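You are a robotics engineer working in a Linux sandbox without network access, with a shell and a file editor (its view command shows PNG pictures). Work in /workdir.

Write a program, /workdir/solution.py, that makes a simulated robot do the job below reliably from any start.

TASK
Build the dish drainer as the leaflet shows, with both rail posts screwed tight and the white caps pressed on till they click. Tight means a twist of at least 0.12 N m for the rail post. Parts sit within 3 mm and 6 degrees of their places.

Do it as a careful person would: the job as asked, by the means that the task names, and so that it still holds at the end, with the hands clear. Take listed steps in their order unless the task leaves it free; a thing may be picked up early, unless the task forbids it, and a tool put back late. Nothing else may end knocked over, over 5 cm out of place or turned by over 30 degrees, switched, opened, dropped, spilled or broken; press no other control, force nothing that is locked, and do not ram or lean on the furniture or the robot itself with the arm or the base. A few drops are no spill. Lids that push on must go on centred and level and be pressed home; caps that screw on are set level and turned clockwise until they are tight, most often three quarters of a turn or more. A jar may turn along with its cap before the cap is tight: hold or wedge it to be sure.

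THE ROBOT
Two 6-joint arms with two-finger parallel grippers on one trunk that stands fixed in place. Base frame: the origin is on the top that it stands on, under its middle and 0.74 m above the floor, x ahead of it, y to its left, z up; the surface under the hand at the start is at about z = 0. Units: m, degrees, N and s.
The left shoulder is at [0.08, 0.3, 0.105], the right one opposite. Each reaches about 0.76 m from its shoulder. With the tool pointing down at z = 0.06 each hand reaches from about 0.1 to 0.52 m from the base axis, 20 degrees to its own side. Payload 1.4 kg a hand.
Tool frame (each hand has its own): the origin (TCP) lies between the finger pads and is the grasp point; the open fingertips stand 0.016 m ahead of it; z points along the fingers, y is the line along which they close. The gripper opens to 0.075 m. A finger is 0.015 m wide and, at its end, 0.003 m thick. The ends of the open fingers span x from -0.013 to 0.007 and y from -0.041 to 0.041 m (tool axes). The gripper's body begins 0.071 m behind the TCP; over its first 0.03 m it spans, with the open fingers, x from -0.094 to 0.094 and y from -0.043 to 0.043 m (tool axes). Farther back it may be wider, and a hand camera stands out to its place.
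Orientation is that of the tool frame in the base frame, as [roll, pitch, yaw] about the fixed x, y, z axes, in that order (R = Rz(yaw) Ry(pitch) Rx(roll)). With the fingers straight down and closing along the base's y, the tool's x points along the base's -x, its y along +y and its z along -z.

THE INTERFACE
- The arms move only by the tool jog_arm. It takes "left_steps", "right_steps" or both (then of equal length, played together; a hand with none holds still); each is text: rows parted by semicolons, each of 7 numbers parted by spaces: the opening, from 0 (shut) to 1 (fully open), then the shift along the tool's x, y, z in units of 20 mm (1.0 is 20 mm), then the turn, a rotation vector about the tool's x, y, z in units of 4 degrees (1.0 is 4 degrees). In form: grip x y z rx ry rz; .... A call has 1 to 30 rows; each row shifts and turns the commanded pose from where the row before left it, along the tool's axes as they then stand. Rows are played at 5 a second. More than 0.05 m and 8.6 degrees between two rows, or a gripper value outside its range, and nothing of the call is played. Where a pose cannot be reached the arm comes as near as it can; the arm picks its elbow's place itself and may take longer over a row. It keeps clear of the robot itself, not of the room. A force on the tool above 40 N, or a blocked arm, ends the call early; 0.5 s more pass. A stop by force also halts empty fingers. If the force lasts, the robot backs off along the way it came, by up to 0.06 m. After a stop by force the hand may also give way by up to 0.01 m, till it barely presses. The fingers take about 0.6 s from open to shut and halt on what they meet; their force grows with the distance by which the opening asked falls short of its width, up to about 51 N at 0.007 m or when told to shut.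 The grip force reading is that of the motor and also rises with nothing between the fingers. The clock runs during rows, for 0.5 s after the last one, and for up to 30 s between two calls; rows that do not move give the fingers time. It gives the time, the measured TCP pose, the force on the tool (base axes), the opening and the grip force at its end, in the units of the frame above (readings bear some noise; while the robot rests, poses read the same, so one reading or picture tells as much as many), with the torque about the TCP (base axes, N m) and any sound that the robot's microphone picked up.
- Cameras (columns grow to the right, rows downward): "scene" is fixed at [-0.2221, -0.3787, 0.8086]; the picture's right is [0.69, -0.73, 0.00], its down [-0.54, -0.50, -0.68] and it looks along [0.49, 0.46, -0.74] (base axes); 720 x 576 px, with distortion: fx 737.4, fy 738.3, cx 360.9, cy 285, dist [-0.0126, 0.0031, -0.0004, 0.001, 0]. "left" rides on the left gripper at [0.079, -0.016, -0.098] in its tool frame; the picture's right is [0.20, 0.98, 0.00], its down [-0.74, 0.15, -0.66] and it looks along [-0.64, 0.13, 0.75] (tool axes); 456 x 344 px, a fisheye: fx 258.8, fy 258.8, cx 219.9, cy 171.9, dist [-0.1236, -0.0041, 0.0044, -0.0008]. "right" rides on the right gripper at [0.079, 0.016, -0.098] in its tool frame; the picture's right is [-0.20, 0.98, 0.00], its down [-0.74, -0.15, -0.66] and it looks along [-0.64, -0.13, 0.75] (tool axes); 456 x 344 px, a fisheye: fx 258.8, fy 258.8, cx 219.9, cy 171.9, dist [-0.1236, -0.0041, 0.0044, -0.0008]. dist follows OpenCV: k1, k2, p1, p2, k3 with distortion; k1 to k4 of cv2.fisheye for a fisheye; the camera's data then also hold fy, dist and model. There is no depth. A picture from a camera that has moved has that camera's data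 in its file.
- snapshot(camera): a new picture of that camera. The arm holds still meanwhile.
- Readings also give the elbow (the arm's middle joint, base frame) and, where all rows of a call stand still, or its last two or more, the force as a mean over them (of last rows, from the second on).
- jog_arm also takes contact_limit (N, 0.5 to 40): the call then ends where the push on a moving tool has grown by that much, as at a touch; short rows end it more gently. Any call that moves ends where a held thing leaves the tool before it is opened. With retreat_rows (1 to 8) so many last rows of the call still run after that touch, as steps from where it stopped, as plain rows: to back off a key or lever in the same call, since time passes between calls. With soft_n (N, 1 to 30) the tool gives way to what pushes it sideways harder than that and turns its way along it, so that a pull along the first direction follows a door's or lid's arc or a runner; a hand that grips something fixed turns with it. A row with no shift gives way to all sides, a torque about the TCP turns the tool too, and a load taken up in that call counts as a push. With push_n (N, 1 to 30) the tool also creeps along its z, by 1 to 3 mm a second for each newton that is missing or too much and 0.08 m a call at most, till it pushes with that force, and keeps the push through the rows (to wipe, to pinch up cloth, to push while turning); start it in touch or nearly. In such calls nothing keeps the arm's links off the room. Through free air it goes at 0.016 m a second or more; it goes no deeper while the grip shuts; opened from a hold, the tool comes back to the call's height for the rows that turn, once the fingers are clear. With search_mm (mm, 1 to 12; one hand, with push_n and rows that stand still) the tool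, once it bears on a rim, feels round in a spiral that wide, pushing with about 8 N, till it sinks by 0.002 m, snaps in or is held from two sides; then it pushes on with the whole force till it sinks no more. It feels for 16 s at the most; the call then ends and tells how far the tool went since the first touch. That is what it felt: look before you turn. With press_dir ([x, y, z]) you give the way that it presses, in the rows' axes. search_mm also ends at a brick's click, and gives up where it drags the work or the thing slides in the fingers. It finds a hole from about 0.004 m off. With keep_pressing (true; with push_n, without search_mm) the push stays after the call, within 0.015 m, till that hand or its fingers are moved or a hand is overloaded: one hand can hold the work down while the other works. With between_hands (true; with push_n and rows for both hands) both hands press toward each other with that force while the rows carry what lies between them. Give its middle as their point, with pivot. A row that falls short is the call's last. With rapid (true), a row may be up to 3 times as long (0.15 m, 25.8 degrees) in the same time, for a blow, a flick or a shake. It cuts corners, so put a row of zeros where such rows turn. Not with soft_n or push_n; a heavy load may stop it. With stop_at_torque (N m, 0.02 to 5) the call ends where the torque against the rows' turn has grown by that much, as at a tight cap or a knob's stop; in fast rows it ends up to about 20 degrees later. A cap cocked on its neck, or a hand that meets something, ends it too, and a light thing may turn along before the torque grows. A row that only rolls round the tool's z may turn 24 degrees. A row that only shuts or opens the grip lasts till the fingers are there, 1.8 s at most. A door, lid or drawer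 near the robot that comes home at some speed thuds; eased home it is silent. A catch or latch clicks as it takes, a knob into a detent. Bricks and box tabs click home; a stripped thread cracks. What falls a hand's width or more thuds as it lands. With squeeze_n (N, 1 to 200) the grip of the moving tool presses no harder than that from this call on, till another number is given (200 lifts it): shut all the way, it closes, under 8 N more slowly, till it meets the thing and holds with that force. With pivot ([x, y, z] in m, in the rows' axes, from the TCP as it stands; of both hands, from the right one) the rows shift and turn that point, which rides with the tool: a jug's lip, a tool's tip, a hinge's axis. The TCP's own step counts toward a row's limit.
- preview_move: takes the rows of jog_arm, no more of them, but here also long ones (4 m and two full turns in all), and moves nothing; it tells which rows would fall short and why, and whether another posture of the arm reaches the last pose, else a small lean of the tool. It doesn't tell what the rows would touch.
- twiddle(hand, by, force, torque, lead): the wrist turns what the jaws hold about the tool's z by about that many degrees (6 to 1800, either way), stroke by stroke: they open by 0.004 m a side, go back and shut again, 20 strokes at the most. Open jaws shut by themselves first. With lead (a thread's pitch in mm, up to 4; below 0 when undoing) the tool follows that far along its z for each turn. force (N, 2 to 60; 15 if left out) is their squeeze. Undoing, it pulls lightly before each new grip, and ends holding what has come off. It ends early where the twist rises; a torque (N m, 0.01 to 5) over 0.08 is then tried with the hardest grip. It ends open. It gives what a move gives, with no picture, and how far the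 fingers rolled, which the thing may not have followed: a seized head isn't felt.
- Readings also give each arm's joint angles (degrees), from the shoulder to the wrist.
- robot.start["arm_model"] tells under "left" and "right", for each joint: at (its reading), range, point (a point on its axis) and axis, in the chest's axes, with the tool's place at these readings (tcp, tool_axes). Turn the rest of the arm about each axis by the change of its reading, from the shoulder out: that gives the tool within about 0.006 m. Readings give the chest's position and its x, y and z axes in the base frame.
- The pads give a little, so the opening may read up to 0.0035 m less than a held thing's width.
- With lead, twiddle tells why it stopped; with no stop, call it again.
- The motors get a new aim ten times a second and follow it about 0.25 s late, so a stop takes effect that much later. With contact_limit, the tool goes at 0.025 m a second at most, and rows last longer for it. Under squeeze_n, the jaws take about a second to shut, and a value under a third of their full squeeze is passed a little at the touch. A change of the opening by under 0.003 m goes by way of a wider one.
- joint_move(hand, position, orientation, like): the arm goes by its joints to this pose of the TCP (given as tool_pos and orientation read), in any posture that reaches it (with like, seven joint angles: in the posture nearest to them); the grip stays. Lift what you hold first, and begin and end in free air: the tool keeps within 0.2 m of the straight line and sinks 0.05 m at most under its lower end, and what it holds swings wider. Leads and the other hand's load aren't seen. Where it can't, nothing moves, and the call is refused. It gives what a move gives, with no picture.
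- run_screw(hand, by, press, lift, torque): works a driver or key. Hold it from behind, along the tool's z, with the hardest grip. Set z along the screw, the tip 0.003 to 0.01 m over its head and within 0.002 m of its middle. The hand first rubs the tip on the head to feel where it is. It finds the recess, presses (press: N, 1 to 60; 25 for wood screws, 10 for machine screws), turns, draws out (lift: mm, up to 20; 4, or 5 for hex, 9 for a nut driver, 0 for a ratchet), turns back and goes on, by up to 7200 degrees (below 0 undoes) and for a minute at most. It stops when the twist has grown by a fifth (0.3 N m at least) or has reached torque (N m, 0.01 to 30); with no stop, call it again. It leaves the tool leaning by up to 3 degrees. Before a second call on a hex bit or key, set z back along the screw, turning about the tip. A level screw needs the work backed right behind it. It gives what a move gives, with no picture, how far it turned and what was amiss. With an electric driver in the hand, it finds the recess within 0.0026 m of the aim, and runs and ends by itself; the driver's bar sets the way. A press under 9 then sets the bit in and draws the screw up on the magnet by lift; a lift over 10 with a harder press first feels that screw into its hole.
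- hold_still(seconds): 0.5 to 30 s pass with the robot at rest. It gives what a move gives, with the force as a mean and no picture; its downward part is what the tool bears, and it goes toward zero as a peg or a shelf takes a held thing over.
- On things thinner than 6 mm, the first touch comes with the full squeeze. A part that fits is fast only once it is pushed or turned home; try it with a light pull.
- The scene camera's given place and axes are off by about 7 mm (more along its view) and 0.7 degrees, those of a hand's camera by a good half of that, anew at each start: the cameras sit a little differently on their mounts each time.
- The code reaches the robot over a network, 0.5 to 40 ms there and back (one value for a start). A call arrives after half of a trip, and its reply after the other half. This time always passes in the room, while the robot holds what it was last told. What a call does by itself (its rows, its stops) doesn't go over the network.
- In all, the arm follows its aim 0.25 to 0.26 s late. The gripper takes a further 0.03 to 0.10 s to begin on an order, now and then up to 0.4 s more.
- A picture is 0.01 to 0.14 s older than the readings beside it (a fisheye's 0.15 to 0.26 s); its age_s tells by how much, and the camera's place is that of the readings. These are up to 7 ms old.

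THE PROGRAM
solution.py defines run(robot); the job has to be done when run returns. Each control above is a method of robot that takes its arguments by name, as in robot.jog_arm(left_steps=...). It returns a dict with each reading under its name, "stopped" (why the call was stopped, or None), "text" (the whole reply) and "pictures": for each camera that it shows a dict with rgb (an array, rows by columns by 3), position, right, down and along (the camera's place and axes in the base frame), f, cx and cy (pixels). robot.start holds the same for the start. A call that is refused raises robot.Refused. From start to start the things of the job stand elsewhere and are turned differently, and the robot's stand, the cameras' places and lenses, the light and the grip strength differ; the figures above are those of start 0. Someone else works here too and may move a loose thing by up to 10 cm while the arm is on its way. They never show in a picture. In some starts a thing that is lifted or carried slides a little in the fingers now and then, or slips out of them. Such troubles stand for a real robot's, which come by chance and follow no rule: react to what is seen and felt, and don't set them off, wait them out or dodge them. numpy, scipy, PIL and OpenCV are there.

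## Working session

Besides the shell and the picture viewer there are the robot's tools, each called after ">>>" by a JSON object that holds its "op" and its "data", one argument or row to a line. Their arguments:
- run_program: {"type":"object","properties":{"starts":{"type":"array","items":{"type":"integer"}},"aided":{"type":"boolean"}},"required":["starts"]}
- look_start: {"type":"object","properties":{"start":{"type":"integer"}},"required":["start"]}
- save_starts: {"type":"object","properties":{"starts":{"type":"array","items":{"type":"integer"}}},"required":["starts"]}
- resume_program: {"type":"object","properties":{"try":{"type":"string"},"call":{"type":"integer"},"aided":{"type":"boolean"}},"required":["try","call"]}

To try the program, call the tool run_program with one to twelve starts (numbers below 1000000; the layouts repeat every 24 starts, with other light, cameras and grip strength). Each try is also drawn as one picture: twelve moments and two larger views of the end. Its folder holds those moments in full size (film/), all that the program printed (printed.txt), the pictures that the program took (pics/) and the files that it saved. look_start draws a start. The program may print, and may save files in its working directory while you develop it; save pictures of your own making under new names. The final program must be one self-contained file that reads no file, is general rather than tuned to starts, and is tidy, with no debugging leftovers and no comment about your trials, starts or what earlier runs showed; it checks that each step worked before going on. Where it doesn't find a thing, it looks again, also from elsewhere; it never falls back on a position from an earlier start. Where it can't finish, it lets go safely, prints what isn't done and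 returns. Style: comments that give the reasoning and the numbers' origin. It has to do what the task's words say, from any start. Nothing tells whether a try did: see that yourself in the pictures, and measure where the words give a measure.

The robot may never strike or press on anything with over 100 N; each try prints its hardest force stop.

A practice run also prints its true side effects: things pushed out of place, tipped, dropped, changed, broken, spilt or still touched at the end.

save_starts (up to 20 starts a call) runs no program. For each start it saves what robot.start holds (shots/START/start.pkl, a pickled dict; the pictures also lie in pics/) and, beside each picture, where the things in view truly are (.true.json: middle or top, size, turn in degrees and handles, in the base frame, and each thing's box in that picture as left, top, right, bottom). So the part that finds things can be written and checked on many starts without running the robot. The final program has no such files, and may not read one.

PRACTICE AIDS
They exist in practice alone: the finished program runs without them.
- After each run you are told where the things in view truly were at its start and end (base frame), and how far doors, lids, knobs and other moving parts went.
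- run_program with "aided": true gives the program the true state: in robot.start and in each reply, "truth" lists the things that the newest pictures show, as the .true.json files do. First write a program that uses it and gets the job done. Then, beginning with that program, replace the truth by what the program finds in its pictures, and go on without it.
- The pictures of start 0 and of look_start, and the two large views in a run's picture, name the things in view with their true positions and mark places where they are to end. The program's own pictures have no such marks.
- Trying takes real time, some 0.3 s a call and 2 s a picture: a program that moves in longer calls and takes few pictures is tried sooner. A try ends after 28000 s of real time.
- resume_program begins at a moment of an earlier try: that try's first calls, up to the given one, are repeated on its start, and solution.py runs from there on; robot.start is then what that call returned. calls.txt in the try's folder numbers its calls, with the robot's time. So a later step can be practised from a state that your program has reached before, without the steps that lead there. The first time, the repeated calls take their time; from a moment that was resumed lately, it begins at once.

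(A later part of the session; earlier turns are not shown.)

```bash
cd /workdir && cat src/85_fit.py src/90_job.py
```

```text
# ---------------------------------------------------------------- fitting parts

# A leaning end catches in its hole from 0 to 9 mm short of it. Where it lands, try by try (mm along and across the drag):
LANDINGS = [(-4, 0), (-7, 0), (-5, 2.5), (-5, -2.5), (-9, 0)]
PRESS = {POST: 6.0, RAIL: 10.0, CUP: 8.0, PLATE_PEG: 18.0, GLASS_PEG: 18.0, CAP: 20.0}      # N
MAX_STRETCH = 55 * MM   # an aim farther from the tool than this counts as a blocked arm
SCREW_SQUEEZE = 42.0    # N; the pads slip round a post at about 0.3 N m then, which is tight and spares the thread
TIGHT = 0.14            # N m over the twist of a free stroke


class Fitter:
    """The hand work: taking a part, easing it into its place, and making it fast."""

    def __init__(self, world, eyes, survey, planner):
        self.world, self.eyes, self.survey, self.planner = world, eyes, survey, planner

    def take(self, part, arm, place, hold):
        """Grips a part; tells False, before touching it, if it has to be planned for anew."""
        kind, grasp = part.kind, inverse(part.pose) @ place @ hold
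        planned = part.pose @ grasp
        self.world.go(arm, arm.joints_for(shift(z=clear_above(part, planned)) @ planned), grip_width(kind) + PLAY)
        view = self.eyes.look(arm)
        if not self.survey.sight(part, view):
            self.world.things.remove(part)
            return False
        tool = part.pose @ grasp
        trace('  moved', (tool - planned)[:3, 3] * 1000)
        if norm((tool - planned)[:3, 3]) > 9 * MM:
            return False
        rises = np.r_[np.arange(clear_above(part, tool), 8 * MM, -8 * MM), 4 * MM, MM, 0][:, None]
        lowest = apply(tool, FINGERTIPS)[:, 2].min()
        if lowest < 8 * MM:
            # A low part leaves no room for an error in height, so the fingertips feel for the table.
            arm.move(arm.joints_for(pose((rises - lowest - 4 * MM) * EZ) @ tool))
            floor, ray = apply(arm.pose, FINGERTIPS)[:, 2].min(), part.middle - view.eye
            part.put(pose(ray * floor / ray[2]) @ part.pose)
            trace('  floor', floor * 1000, (part.pose @ grasp - tool)[:3, 3] * 1000, arm.force)
            arm.line(shift(z=max(1.5 * MM - lowest, 0)) @ part.pose @ grasp)
        else:
            arm.move(arm.joints_for(pose(rises * EZ) @ tool))
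        trace('  at', apply(inverse(arm.pose), (part.pose @ grasp)[:3, 3]) * 1000)
        arm.grip(0.0, squeeze_n=200)
        trace('  gripped', arm.width * 1000, arm.reply[arm.side + '_gripper_force'])
        if abs(arm.width + 1.5 * MM - grip_width(kind)) > 3 * MM:
            arm.grip(grip_width(kind) + PLAY)
            raise Setback(f"the {kind.name} is not between the fingers")
        # The jaws centre the part and square it to their pads.
        local = inverse(arm.pose) @ part.pose @ grasp
        local = pose(local[:3, 3] * [1, 0, 1]) @ spin(1, turn_of(local)[1]) @ inverse(hold)
        part.put(arm.pose @ local, arm)
        arm.held = part
        return True

    def see_held(self, arm, views):
        """Finds how far the part has slid or turned between the pads."""
        part, tool = arm.held, arm.pose
        axis = part.pose[:3, 0 if part.kind is RAIL else 2]
        frame = pose(apply(tool, PAD), np.c_[axis, np.cross(tool[:3, 1], axis), tool[:3, 1]])
        spread = np.array([2 * MM, 1 * MM, 0.5 * MM, 0.1 * DEG, 0.5 * DEG, 1.5 * DEG])
        place, support = self.eyes.fit(part, views, (min(part.kind.half.max() / 4, 12 * MM), 2 * MM), spread, True, frame)
        tip = part.kind.low * EZ
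        trace('  held', support, (apply(place, tip) - apply(part.pose, tip)) @ frame[:3, :3] * 1000, turn_of(place @ inverse(part.pose)) @ frame[:3, :3] / DEG)
        if support > 0.5 and USE_HELD:
            part.put(place, arm)

    def offer(self, arm, site, landing):
        """Starts the held part in its place; tells whether it went in.

        Holes have no lead-in and the arm is good to a millimetre or two only. So the part lands leaning, short of
        its place, is dragged till its low edge catches, and is stood up there with a little wiggle.
        """
        part, kind = arm.held, arm.held.kind
        (cost,), (place,), (side,) = self.planner.stances(arm, part, site, inverse(part.local)[None])
        if np.isinf(cost):
            raise Setback(f"the {kind.name} cannot be fitted as it is held")
        turn = inverse(site.pose) @ place
        toward = unit((place @ leaning(kind, side))[:3, 2] * [1, 1, 0]) * (-1 if kind in (CAP, RAIL) else 1)
        across = np.cross(EZ, toward)

        def joints(*rows):
            """Rows give the lower end's way along the drag and height over the rim in mm, and the share of the lean."""
            poses = [pose((along * toward + landing[1] * across + height * EZ) * MM + site.depth * EZ)
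                     @ site.pose @ turn @ leaning(kind, side * share) for along, height, share in rows]
            return arm.joints_for(np.array(poses) @ inverse(part.local))

        def progress():
            """The lower end's place along and across the drag, and over the rim."""
            gap = apply(part.pose, kind.low * EZ) - apply(site.pose, (kind.low + site.depth) * EZ)
            trace('    end', gap @ np.c_[toward, across, EZ] * 1000, part.pose[:3, 2] @ np.c_[toward, across] / DEG, arm.force @ np.c_[toward, across, EZ])
            return gap @ np.c_[toward, across, EZ]

        self.world.go(arm, joints((landing[0], HOVER / MM, 1))[0])
        trace('  offer side', side, landing, progress()[2])
        view = self.eyes.look(arm)
        self.survey.sight_base(view)
        self.see_held(arm, [view])
        self.eyes.calibration.loosen(1.5 * MM)
        end = apply(part.local, kind.low * EZ)
        arm.move(joints(*[(landing[0], z, 1) for z in (11, 7, 4, 1, -2)]), forces=np.outer([0, 0, 0, -1, -2], EZ), point=end)
        landed = progress()
        # Way, depth and lean of the end; force along the drag, across it, and down.
        rows = np.array([(-3, -1, 1, 1, 0.3, 2), (-2, -1, 1, 1.7, -0.3, 2), (-1, -1, 1, 2.2, 0.3, 2), (0, -1, 1, 2.5, -0.3, 2), (1, -2, 1, 2.5, 0, 2),
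                         (1, -3, 0.8, 2, 0.8, 4), (1, -4, 0.6, 2, -0.8, 4), (1, -5, 0.4, 2, 0.8, 4), (1, -6, 0.2, 1.5, -0.8, 4),
                         (0, -7, 0, 1, 0.8, 4), (0, -8, 0, 0, -0.8, 4), (0, -9, 0, 0, 0, 4)])
        path, forces = joints(*(rows[:, :3] + [0, landed[2] / MM, 0])), rows[:, 3:] @ [toward, across, -EZ]
        arm.move(path[:5], forces=forces[:5], point=end)
        dragged = progress()
        if dragged[0] > 8 * MM and dragged[2] > landed[2] - 2 * MM:
            return False
        arm.move(path[5:], forces=forces[5:], point=end)
        return progress()[2] < min(landed[2], MM) - 4.5 * MM

    def press(self, arm, site):
        """Pushes the started part home along its axis, so that the loose base is not shoved; gives what was heard."""
        part, kind = arm.held, arm.held.kind
        end, point = apply(part.pose, kind.low * EZ), apply(part.local, kind.low * EZ)
        left = max(end[2] - apply(site.pose, kind.low * EZ)[2], MM)
        upright = pose(end) @ nudge(np.r_[0, 0, 0, np.cross(part.pose[:3, 2], EZ)]) @ pose(-end) @ arm.pose
        path = arm.joints_for(shift(z=-left * np.array([0.4, 0.7, 1, 1, 1, 1, 1])) @ upright)
        rates = arm.rates(arm.q, point)
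        force = min(PRESS[kind], MAX_STRETCH / norm(arm.rates(arm.q, np.zeros(3)) @ (rates[2] / STIFFNESS)))
        # A little sideways force that goes round frees a part that has jammed askew.
        forces = np.outer([0.3, 0.3, 0.4, 0.6, 0.8, 1, 1], -force * EZ) + np.r_[circle(1.0, 3), circle(1.0, 3), [np.zeros(3)]]
        heard = arm.move(path, forces=forces, point=point).get("heard")
        trace('  pressed', force, (part.pose - site.pose)[:3, 3] * 1000, part.pose[:2, 2] / DEG, arm.force, heard)
        arm.move(path[-2:], forces=np.outer([-0.5 * force, -1], EZ), point=point)
        trace('  eased', (part.pose - site.pose)[:3, 3] * 1000, part.pose[:2, 2] / DEG, arm.force)
        if kind in (PLATE_PEG, GLASS_PEG):
            before = part.pose[2, 3]
            arm.move(arm.joints_for(shift(z=np.array([2, 4, 6]) * MM) @ arm.pose))
            trace('  pulled', (part.pose[2, 3] - before) * 1000, arm.force)
            arm.move(path[-2:], forces=-3 * EZ, point=point)
        return heard

    def let_go(self, arm, site):
        part = arm.held
        arm.grip(grip_width(part.kind) + PLAY)
        part.put(site.pose, site.parent)
        arm.held = None

    def start_thread(self, arm, site):
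        """Turns the post a little under a push, after which it stands by itself."""
        post, about = arm.held, pose(site.pose[:3, 3])
        turns = spin(2, -np.arange(STROKE_STEP, FIRST_TURN + DEG, STROKE_STEP))
        place = shift(z=THREAD) @ site.pose @ spin(2, yaw_of(inverse(site.pose) @ post.pose))
        arm.move(arm.joints_for(place @ turns @ inverse(post.local)), forces=-PRESS[POST] * EZ, point=post.local[:3, 3], still=1)
        trace('  started', (post.pose - site.pose)[:3, 3] * 1000, arm.force)

    def screw(self, post):
        """Turns the started post clockwise, stroke by stroke, till the twist has risen and stays up."""
        (arm, stroke), opening = self.planner.swing(post), grip_width(POST) + PLAY
        trace('  stroke', arm.side, len(stroke), np.arcsin(norm(stroke[0][:2, 2])) / DEG)
        self.world.go(arm, arm.joints_for(post.pose @ stroke[0]), opening)
        twists = []
        while len(twists) * (len(stroke) - 1) * STROKE_STEP < 2400 * DEG:
            self.eyes.calibration.loosen(1.5 * MM)
            view = self.eyes.look(arm)
            self.survey.sight_base(view)
            self.depth_error(post, view)
            path = arm.joints_for(post.pose @ stroke)
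            arm.grip(0.0, squeeze_n=SCREW_SQUEEZE)
            if abs(arm.width + 1.5 * MM - grip_width(POST)) > 3 * MM:
                raise Setback("the post is not between the fingers")
            reply = arm.move(path[1:], forces=-(2.0 if twists else 5.0) * EZ, point=inverse(stroke[0])[:3, 3])
            twists.append(reply[arm.side + "_wrist_torque"][2])
            trace('  turned', reply[arm.side + "_wrist_torque"], arm.force, (arm.pose - post.pose @ stroke[-1])[:3, 3] * 1000, reply.get('heard'))
            arm.grip(opening)
            if len(twists) > 4 and min(twists[-2:]) > np.median(twists[:-2]) + TIGHT:
                return arm
            arm.move(path[-2::-1], still=1)
        trace('NOT TIGHT')
        return arm

    def depth_error(self, part, view):
        frame = pose(part.pose[:3, 3], np.c_[EZ, EX, EY])
        spread = np.array([3 * MM, 0.3 * MM, 0.3 * MM, 0.3 * DEG, 0.5 * DEG, 0.5 * DEG])
        place, support = self.eyes.fit(part, [view], (12 * MM, 0.1 * MM), spread, True, frame)
        trace('  seated', support, (place - part.pose)[:3, 3] * 1000, place[:2, 2] / DEG)

    def confirm(self, arm, part):
        view = self.eyes.look(arm)
        self.survey.sight_base(view)
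        self.depth_error(part, view)


# ---------------------------------------------------------------- the job

def sites(world, base):
    """The places to fill, in the leaflet's order; within a step, so that what is fitted stays out of the way."""
    def ordered(holes, direction):
        return [HOLES[k] for k in sorted(holes, key=lambda k: apply(base.pose, HOLES[k]) @ direction)]

    def site(kind, at, depth):
        return Site(kind, base.pose @ pose(at), base, depth, final=True)

    for hole in ordered(POST_HOLES, -EY):
        yield site(POST, hole, -POST.low)
    yield site(RAIL, HOLES[POST_HOLES].mean(0) + 2 * POST.middle, POST.high - 2 * POST.middle[2])
    yield site(CUP, RECESS - CUP_DEPTH * EZ, CUP_DEPTH)
    for hole in ordered(BACK_ROW, EY) + ordered(FRONT_ROW, EY):
        yield site(PLATE_PEG, hole - PEG_DEPTH * EZ, PEG_DEPTH)
    for hole in ordered(GLASS_HOLES, -EX):
        yield site(GLASS_PEG, hole - PEG_DEPTH * EZ, PEG_DEPTH)
    for peg in sorted(world.of(GLASS_PEG), key=lambda peg: -peg.pose[0, 3]):
        if peg.fitted:
            yield Site(CAP, peg.pose @ shift(z=GLASS_PEG.high - CAP_DEPTH), peg, CAP_DEPTH, final=True)


class Job:
    def __init__(self, robot):
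        self.world = world = World(robot)
        for arm in world.arms:
            arm.find_mount(robot.start["pictures"][arm.side])
        self.eyes = Eyes(world, robot.start["pictures"])
        self.survey, self.planner = Survey(world, self.eyes), Planner(world)
        self.fitter = Fitter(world, self.eyes, self.survey, self.planner)

    def fill(self, goal):
        world, fitter = self.world, self.fitter
        for _ in range(4):
            parts = sorted([part for part in world.of(goal.kind) if not part.fitted], key=lambda part: norm(part.middle[:2] - [0.15, 0.05]))
            if not parts:
                trace('NO PART')
                return
            part, arm, place, hold, site = self.planner.plan(parts, goal)
            trace(goal.kind.name, arm.side, 'pitch', np.arctan2(hold[0, 2], -hold[2, 2]) / DEG, 'cost', self.planner.cost, part.middle * 1000, 'to', site.middle * 1000, 't', arm.reply['clock'])
            if not fitter.take(part, arm, place, hold):
                continue
            if not any(fitter.offer(arm, site, landing) for landing in LANDINGS):
                raise Setback('DID NOT GO IN')
            if goal.kind is POST:
                fitter.start_thread(arm, site)
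                fitter.let_go(arm, site)
                arm = fitter.screw(part)
            else:
                fitter.press(arm, site)
                fitter.let_go(arm, site)
            fitter.confirm(arm, part)
            if site is goal:
                part.fitted = True
                return

    def build(self):
        if not self.survey.base:
            self.survey.first_look()
        for goal in sites(self.world, self.survey.base):
            if skip(self, goal) or any(part.fitted and norm(part.middle - goal.middle) < 0.01 for part in self.world.of(goal.kind)):
                continue
            checkpoint(self)
            self.fill(goal)
        for arm in self.world.arms:
            self.world.park(arm)
```

>>> {"op": "run_program", "data": {
  "starts": [0,1,9,13,8,2,19],
  "aided": true
}}

```text
start 0: the program ran to its end; ended at 515 s after 258 calls; force stops 1, the hardest at 40 N; side effects: none; picture: runs/020_start0/film.png
truly, at the start (base frame, m): drainer base middle [0.385, 0.076, 0.014], turned -91.0 degrees; plate peg middle [0.253, 0.38, 0.054], turned -83.0 degrees; plate peg middle [0.298, 0.385, 0.054], turned -83.0 degrees; plate peg middle [0.343, 0.391, 0.054], turned -83.0 degrees; plate peg middle [0.387, 0.397, 0.054], turned -83.0 degrees; plate peg middle [0.432, 0.403, 0.054], turned -83.0 degrees; plate peg middle [0.26, 0.326, 0.054], turned -83.0 degrees; plate peg middle [0.305, 0.332, 0.054], turned -83.0 degrees; plate peg middle [0.349, 0.338, 0.054], turned -83.0 degrees; plate peg middle [0.394, 0.343, 0.054], turned -83.0 degrees; plate peg middle [0.439, 0.349, 0.054], turned -83.0 degrees; glass peg middle [0.34, -0.137, 0.074], turned -110.0 degrees; glass peg middle [0.387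, -0.154, 0.074], turned -110.0 degrees; glass peg middle [0.434, -0.171, 0.074], turned -110.0 degrees; cloth rail middle [0.245, 0.108, 0.008], turned -92.0 degrees; cutlery cup middle [0.045, -0.093, 0.05], turned 99.0 degrees
truly, at the end (base frame, m): drainer base middle [0.369, 0.062, 0.014], turned -94.0 degrees; plate peg middle [0.253, 0.38, 0.054], turned -83.0 degrees; plate peg middle [0.298, 0.385, 0.054], turned -83.0 degrees; plate peg middle [0.343, 0.391, 0.054], turned -83.0 degrees; plate peg middle [0.387, 0.397, 0.054], turned -83.0 degrees; plate peg middle [0.432, 0.403, 0.054], turned -83.0 degrees; plate peg middle [0.26, 0.326, 0.054], turned -83.0 degrees; plate peg middle [0.305, 0.332, 0.054], turned -83.0 degrees; plate peg middle [0.349, 0.338, 0.054], turned -83.0 degrees; plate peg middle [0.394, 0.343, 0.054], turned -83.0 degrees; plate peg middle [0.439, 0.349, 0.054], turned -83.0 degrees; glass peg middle [0.339, -0.136, 0.074], turned -110.0 degrees; glass peg middle [0.386, -0.153, 0.074], turned -110.0 degrees; glass peg middle [0.433, -0.17, 0.074], turned -110.0 degrees; cloth rail middle [0.245, 0.108, 0.008], turned -92.0 degrees; cutlery cup middle [0.045, -0.093, 0.05], turned 99.0 degrees

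start 1: the program ran to its end; ended at 491 s after 219 calls; force stops 0; side effects: none; picture: runs/020_start1/film.png
truly, at the start (base frame, m): drainer base middle [0.372, 0.199, 0.014], turned -85.0 degrees; plate peg middle [0.248, 0.473, 0.054], turned -89.0 degrees; plate peg middle [0.293, 0.474, 0.054], turned -89.0 degrees; plate peg middle [0.338, 0.475, 0.054], turned -89.0 degrees; plate peg middle [0.383, 0.476, 0.054], turned -89.0 degrees; plate peg middle [0.428, 0.477, 0.054], turned -89.0 degrees; plate peg middle [0.249, 0.419, 0.054], turned -89.0 degrees; plate peg middle [0.294, 0.42, 0.054], turned -89.0 degrees; plate peg middle [0.339, 0.421, 0.054], turned -89.0 degrees; plate peg middle [0.384, 0.422, 0.054], turned -89.0 degrees; plate peg middle [0.429, 0.423, 0.054], turned -89.0 degrees; glass peg middle [0.325, -0.023, 0.074], turned -88.0 degrees; glass peg middle [0.375, -0.021, 0.074], turned -88.0 degrees; glass peg middle [0.424, -0.019, 0.074], turned -88.0 degrees; cloth rail middle [0.202, 0.26, 0.008], turned -77.0 degrees; cutlery cup middle [0.206, -0.058, 0.05], turned -136.0 degrees
truly, at the end (base frame, m): drainer base middle [0.375, 0.195, 0.014], turned -87.0 degrees; plate peg middle [0.293, 0.474, 0.054], turned -89.0 degrees; plate peg middle [0.338, 0.475, 0.054], turned -89.0 degrees; plate peg middle [0.383, 0.476, 0.054], turned -89.0 degrees; plate peg middle [0.428, 0.477, 0.054], turned -89.0 degrees; plate peg middle [0.249, 0.419, 0.054], turned -89.0 degrees; plate peg middle [0.294, 0.42, 0.054], turned -89.0 degrees; plate peg middle [0.339, 0.421, 0.054], turned -89.0 degrees; plate peg middle [0.384, 0.422, 0.054], turned -89.0 degrees; plate peg middle [0.429, 0.423,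 0.054], turned -89.0 degrees; glass peg middle [0.325, -0.023, 0.074], turned -88.0 degrees; glass peg middle [0.375, -0.021, 0.074], turned -88.0 degrees; glass peg middle [0.425, -0.019, 0.074], turned -88.0 degrees; cloth rail middle [0.441, 0.234, 0.151], turned -86.0 degrees; cutlery cup middle [0.206, -0.058, 0.05], turned -136.0 degrees; peg cap middle [0.033, 0.117, 0.011], turned -140.0 degrees

start 9: the program ran to its end; ended at 543 s after 269 calls; force stops 0; side effects: none; picture: runs/020_start9/film.png
truly, at the start (base frame, m): drainer base middle [0.368, 0.114, 0.014], turned -93.0 degrees; plate peg middle [0.235, 0.414, 0.054], turned -99.0 degrees; plate peg middle [0.279, 0.407, 0.054], turned -99.0 degrees; plate peg middle [0.324, 0.4, 0.054], turned -99.0 degrees; plate peg middle [0.368, 0.394, 0.054], turned -99.0 degrees; plate peg middle [0.413, 0.387, 0.054], turned -99.0 degrees; plate peg middle [0.226, 0.36, 0.054], turned -99.0 degrees; plate peg middle [0.271, 0.354, 0.054], turned -99.0 degrees; plate peg middle [0.315, 0.347, 0.054], turned -99.0 degrees; plate peg middle [0.36, 0.34, 0.054], turned -99.0 degrees; plate peg middle [0.4, 0.338, 0.054], turned -99.0 degrees; glass peg middle [0.336, -0.109, 0.074], turned -92.0 degrees; glass peg middle [0.386, -0.111, 0.074], turned -92.0 degrees; glass peg middle [0.436, -0.113, 0.074], turned -92.0 degrees; cloth rail middle [0.164, 0.099, 0.008], turned -86.0 degrees; cutlery cup middle [0.54, -0.183, 0.05], turned 109.0 degrees
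truly, at the end (base frame, m): drainer base middle [0.356, 0.091, 0.014], turned -99.0 degrees; plate peg middle [0.235, 0.414, 0.054], turned -99.0 degrees; plate peg middle [0.279, 0.407, 0.054], turned -99.0 degrees; plate peg middle [0.324, 0.4, 0.054], turned -99.0 degrees; plate peg middle [0.368, 0.394, 0.054], turned -99.0 degrees; plate peg middle [0.413, 0.387, 0.054], turned -99.0 degrees; plate peg middle [0.226, 0.36, 0.054], turned -99.0 degrees; plate peg middle [0.271, 0.354, 0.054], turned -99.0 degrees; plate peg middle [0.315, 0.347, 0.054], turned -99.0 degrees; plate peg middle [0.36, 0.34, 0.054], turned -99.0 degrees; plate peg middle [0.4, 0.338, 0.054], turned -99.0 degrees; glass peg middle [0.336, -0.11, 0.074], turned -92.0 degrees; glass peg middle [0.386, -0.111, 0.074], turned -92.0 degrees; glass peg middle [0.436, -0.113, 0.074], turned -92.0 degrees; cloth rail middle [0.214, 0.015, 0.008], turned -87.0 degrees; cutlery cup middle [0.54, -0.183, 0.05], turned 109.0 degrees

start 13: the program ran to its end; ended at 513 s after 215 calls; force stops 0; side effects: none; picture: runs/020_start13/film.png
truly, at the start (base frame, m): drainer base middle [0.317, 0.069, 0.014], turned 90.0 degrees; plate peg middle [0.208, 0.341, 0.054], turned -90.0 degrees; plate peg middle [0.253, 0.341, 0.054], turned -90.0 degrees; plate peg middle [0.298, 0.341, 0.054], turned -90.0 degrees; plate peg middle [0.343, 0.342, 0.054], turned -90.0 degrees; plate peg middle [0.388, 0.342, 0.054], turned -90.0 degrees; plate peg middle [0.208, 0.287, 0.054], turned -90.0 degrees; plate peg middle [0.253, 0.287, 0.054], turned -90.0 degrees; plate peg middle [0.298, 0.287, 0.054], turned -90.0 degrees; plate peg middle [0.343, 0.288, 0.054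], turned -90.0 degrees; plate peg middle [0.388, 0.288, 0.054], turned -90.0 degrees; glass peg middle [0.278, -0.169, 0.074], turned -96.0 degrees; glass peg middle [0.327, -0.174, 0.074], turned -96.0 degrees; glass peg middle [0.377, -0.179, 0.074], turned -96.0 degrees; cloth rail middle [0.076, 0.153, 0.008], turned 159.0 degrees; cutlery cup middle [0.146, -0.014, 0.05], turned 62.0 degrees
truly, at the end (base frame, m): drainer base middle [0.3, 0.058, 0.014], turned 93.0 degrees; plate peg middle [0.208, 0.341, 0.054], turned -90.0 degrees; plate peg middle [0.253, 0.341, 0.054], turned -90.0 degrees; plate peg middle [0.298, 0.341, 0.054], turned -90.0 degrees; plate peg middle [0.343, 0.342, 0.054], turned -90.0 degrees; plate peg middle [0.208, 0.287, 0.054], turned -90.0 degrees; plate peg middle [0.253, 0.287, 0.054], turned -90.0 degrees; plate peg middle [0.298, 0.287, 0.054], turned -90.0 degrees; glass peg middle [0.277, -0.168, 0.074], turned -96.0 degrees; glass peg middle [0.327, -0.174, 0.074], turned -96.0 degrees; glass peg middle [0.377, -0.179, 0.074], turned -96.0 degrees; cloth rail middle [0.076, 0.153, 0.008], turned 159.0 degrees; cutlery cup middle [0.146, -0.014, 0.05], turned 62.0 degrees; peg cap middle [0.032, -0.076, 0.011], turned 165.0 degrees; peg cap middle [0.206, -0.136, 0.011], turned -169.0 degrees; peg cap middle [0.01, -0.191, 0.011], turned -113.0 degrees

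start 8: the program ran to its end; ended at 383 s after 219 calls; force stops 0; side effects: none; picture: runs/020_start8/film.png
truly, at the start (base frame, m): drainer base middle [0.346, 0.171, 0.014], turned -91.0 degrees; plate peg middle [0.259, 0.492, 0.054], turned -70.0 degrees; plate peg middle [0.301, 0.507, 0.054], turned -70.0 degrees; plate peg middle [0.344, 0.522, 0.054], turned -70.0 degrees; plate peg middle [0.386, 0.537, 0.054], turned -70.0 degrees; plate peg middle [0.428, 0.552, 0.054], turned -70.0 degrees; plate peg middle [0.277, 0.441, 0.054], turned -70.0 degrees; plate peg middle [0.319, 0.456, 0.054], turned -70.0 degrees; plate peg middle [0.362, 0.471, 0.054], turned -70.0 degrees; plate peg middle [0.404, 0.486, 0.054], turned -70.0 degrees; plate peg middle [0.446, 0.502, 0.054], turned -70.0 degrees; glass peg middle [0.355, -0.071, 0.074], turned -96.0 degrees; glass peg middle [0.405, -0.076, 0.074], turned -96.0 degrees; glass peg middle [0.455, -0.081, 0.074], turned -96.0 degrees; cloth rail middle [0.173, 0.373, 0.008], turned -92.0 degrees; cutlery cup middle [0.107, -0.076, 0.05], turned 165.0 degrees
truly, at the end (base frame, m): drainer base middle [0.346, 0.171, 0.014], turned -91.0 degrees; plate peg middle [0.36, 0.146, 0.058], turned -131.0 degrees; plate peg middle [0.446, 0.501, 0.054], turned -70.0 degrees; glass peg middle [0.36, 0.106, 0.078], turned -80.0 degrees; glass peg middle [0.285, 0.106, 0.078], turned -101.0 degrees; cloth rail middle [0.173, 0.373, 0.008], turned -92.0 degrees; cutlery cup middle [0.374, 0.048, 0.06], turned 133.0 degrees; peg cap middle [0.103, 0.172, 0.011], turned -108.0 degrees; rail post middle [0.364, -0.122, 0.084], turned -96.0 degrees; rail post middle [0.434, -0.13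, 0.084], turned -96.0 degrees; fine filter middle [0.23, -0.29, 0.025], turned -90.0 degrees; coarse filter middle [0.23, -0.2, 0.032], turned -90.0 degrees; flat sieve middle [0.36, -0.24, 0.008], turned -90.0 degrees; hub nut middle [0.455, -0.3, 0.01], turned -90.0 degrees; sump base middle [0.349, -0.49, 0.066], turned -90.0 degrees; spray arm middle [0.205, -0.49, 0.012], turned -90.0 degrees

start 2: the program ran to its end; ended at 281 s after 155 calls; force stops 0; side effects: none; picture: runs/020_start2/film.png
truly, at the start (base frame, m): drainer base middle [0.363, 0.114, 0.014], turned -92.0 degrees; plate peg middle [0.248, 0.403, 0.054], turned -99.0 degrees; plate peg middle [0.293, 0.396, 0.054], turned -99.0 degrees; plate peg middle [0.337, 0.389, 0.054], turned -99.0 degrees; plate peg middle [0.382, 0.382, 0.054], turned -99.0 degrees; plate peg middle [0.426, 0.375, 0.054], turned -99.0 degrees; plate peg middle [0.24, 0.35, 0.054], turned -99.0 degrees; plate peg middle [0.284, 0.343, 0.054], turned -99.0 degrees; plate peg middle [0.329, 0.336, 0.054], turned -99.0 degrees; plate peg middle [0.373, 0.328, 0.054], turned -99.0 degrees; plate peg middle [0.413, 0.317, 0.054], turned -98.0 degrees; glass peg middle [0.265, -0.13, 0.074], turned -92.0 degrees; glass peg middle [0.315, -0.132, 0.074], turned -92.0 degrees; glass peg middle [0.365, -0.133, 0.074], turned -92.0 degrees; cloth rail middle [0.225, 0.046, 0.008], turned -96.0 degrees; cutlery cup middle [0.16, -0.125, 0.05], turned -3.0 degrees
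truly, at the end (base frame, m): drainer base middle [0.363, 0.114, 0.014], turned -92.0 degrees; plate peg middle [0.248, 0.403, 0.054], turned -99.0 degrees; plate peg middle [0.293, 0.396, 0.054], turned -99.0 degrees; plate peg middle [0.337, 0.389, 0.054], turned -99.0 degrees; plate peg middle [0.381, 0.382, 0.054], turned -99.0 degrees; plate peg middle [0.426, 0.375, 0.054], turned -99.0 degrees; plate peg middle [0.377, 0.089, 0.058], turned 179.0 degrees; plate peg middle [0.379, 0.129, 0.058], turned 178.0 degrees; plate peg middle [0.38, 0.169, 0.058], turned -170.0 degrees; plate peg middle [0.381, 0.209, 0.058], turned -169.0 degrees; plate peg middle [0.413, 0.317, 0.054], turned -98.0 degrees; glass peg middle [0.376, 0.049, 0.078], turned -72.0 degrees; glass peg middle [0.315, -0.132, 0.074], turned -91.0 degrees; glass peg middle [0.365, -0.133, 0.074], turned -91.0 degrees; cloth rail middle [0.225, 0.046, 0.008], turned -96.0 degrees; cutlery cup middle [0.388, -0.009, 0.06], turned -18.0 degrees

start 19: the program ran to its end; ended at 180 s after 90 calls; force stops 0; side effects: dd peg5 is still touched; picture: runs/020_start19/film.png
truly, at the start (base frame, m): drainer base middle [0.344, 0.115, 0.014], turned -85.0 degrees; plate peg middle [0.241, 0.374, 0.054], turned -81.0 degrees; plate peg middle [0.286, 0.381, 0.054], turned -81.0 degrees; plate peg middle [0.33, 0.388, 0.054], turned -81.0 degrees; plate peg middle [0.375, 0.395, 0.054], turned -81.0 degrees; plate peg middle [0.419, 0.401, 0.054], turned -81.0 degrees; plate peg middle [0.25, 0.321, 0.054], turned -81.0 degrees; plate peg middle [0.294, 0.327, 0.054], turned -81.0 degrees; plate peg middle [0.339, 0.334, 0.054], turned -81.0 degrees; plate peg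 middle [0.383, 0.341, 0.054], turned -81.0 degrees; plate peg middle [0.427, 0.348, 0.054], turned -81.0 degrees; glass peg middle [0.428, -0.133, 0.074], turned -127.0 degrees; glass peg middle [0.468, -0.162, 0.074], turned -127.0 degrees; cloth rail middle [0.207, 0.085, 0.008], turned -88.0 degrees; cutlery cup middle [0.193, -0.142, 0.05], turned -136.0 degrees; peg cap middle [0.242, -0.226, 0.011], turned 32.0 degrees
truly, at the end (base frame, m): drainer base middle [0.344, 0.115, 0.014], turned -85.0 degrees; plate peg middle [0.241, 0.373, 0.054], turned -81.0 degrees; plate peg middle [0.286, 0.38, 0.054], turned -81.0 degrees; plate peg middle [0.33, 0.387, 0.054], turned -81.0 degrees; plate peg middle [0.375, 0.394, 0.054], turned -81.0 degrees; plate peg middle [0.419, 0.401, 0.054], turned -81.0 degrees; plate peg middle [0.385, 0.072, 0.086], turned -150.0 degrees; plate peg middle [0.294, 0.327, 0.054], turned -81.0 degrees; plate peg middle [0.339, 0.334, 0.054], turned -81.0 degrees; plate peg middle [0.383, 0.341, 0.054], turned -81.0 degrees; plate peg middle [0.428, 0.348, 0.054], turned -81.0 degrees; glass peg middle [0.428, -0.133, 0.074], turned -127.0 degrees; glass peg middle [0.468, -0.162, 0.074], turned -127.0 degrees; glass peg middle [0.508, -0.192, 0.074], turned -127.0 degrees; cloth rail middle [0.207, 0.085, 0.008], turned -88.0 degrees; cutlery cup middle [0.385, -0.003, 0.06], turned -130.0 degrees
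```

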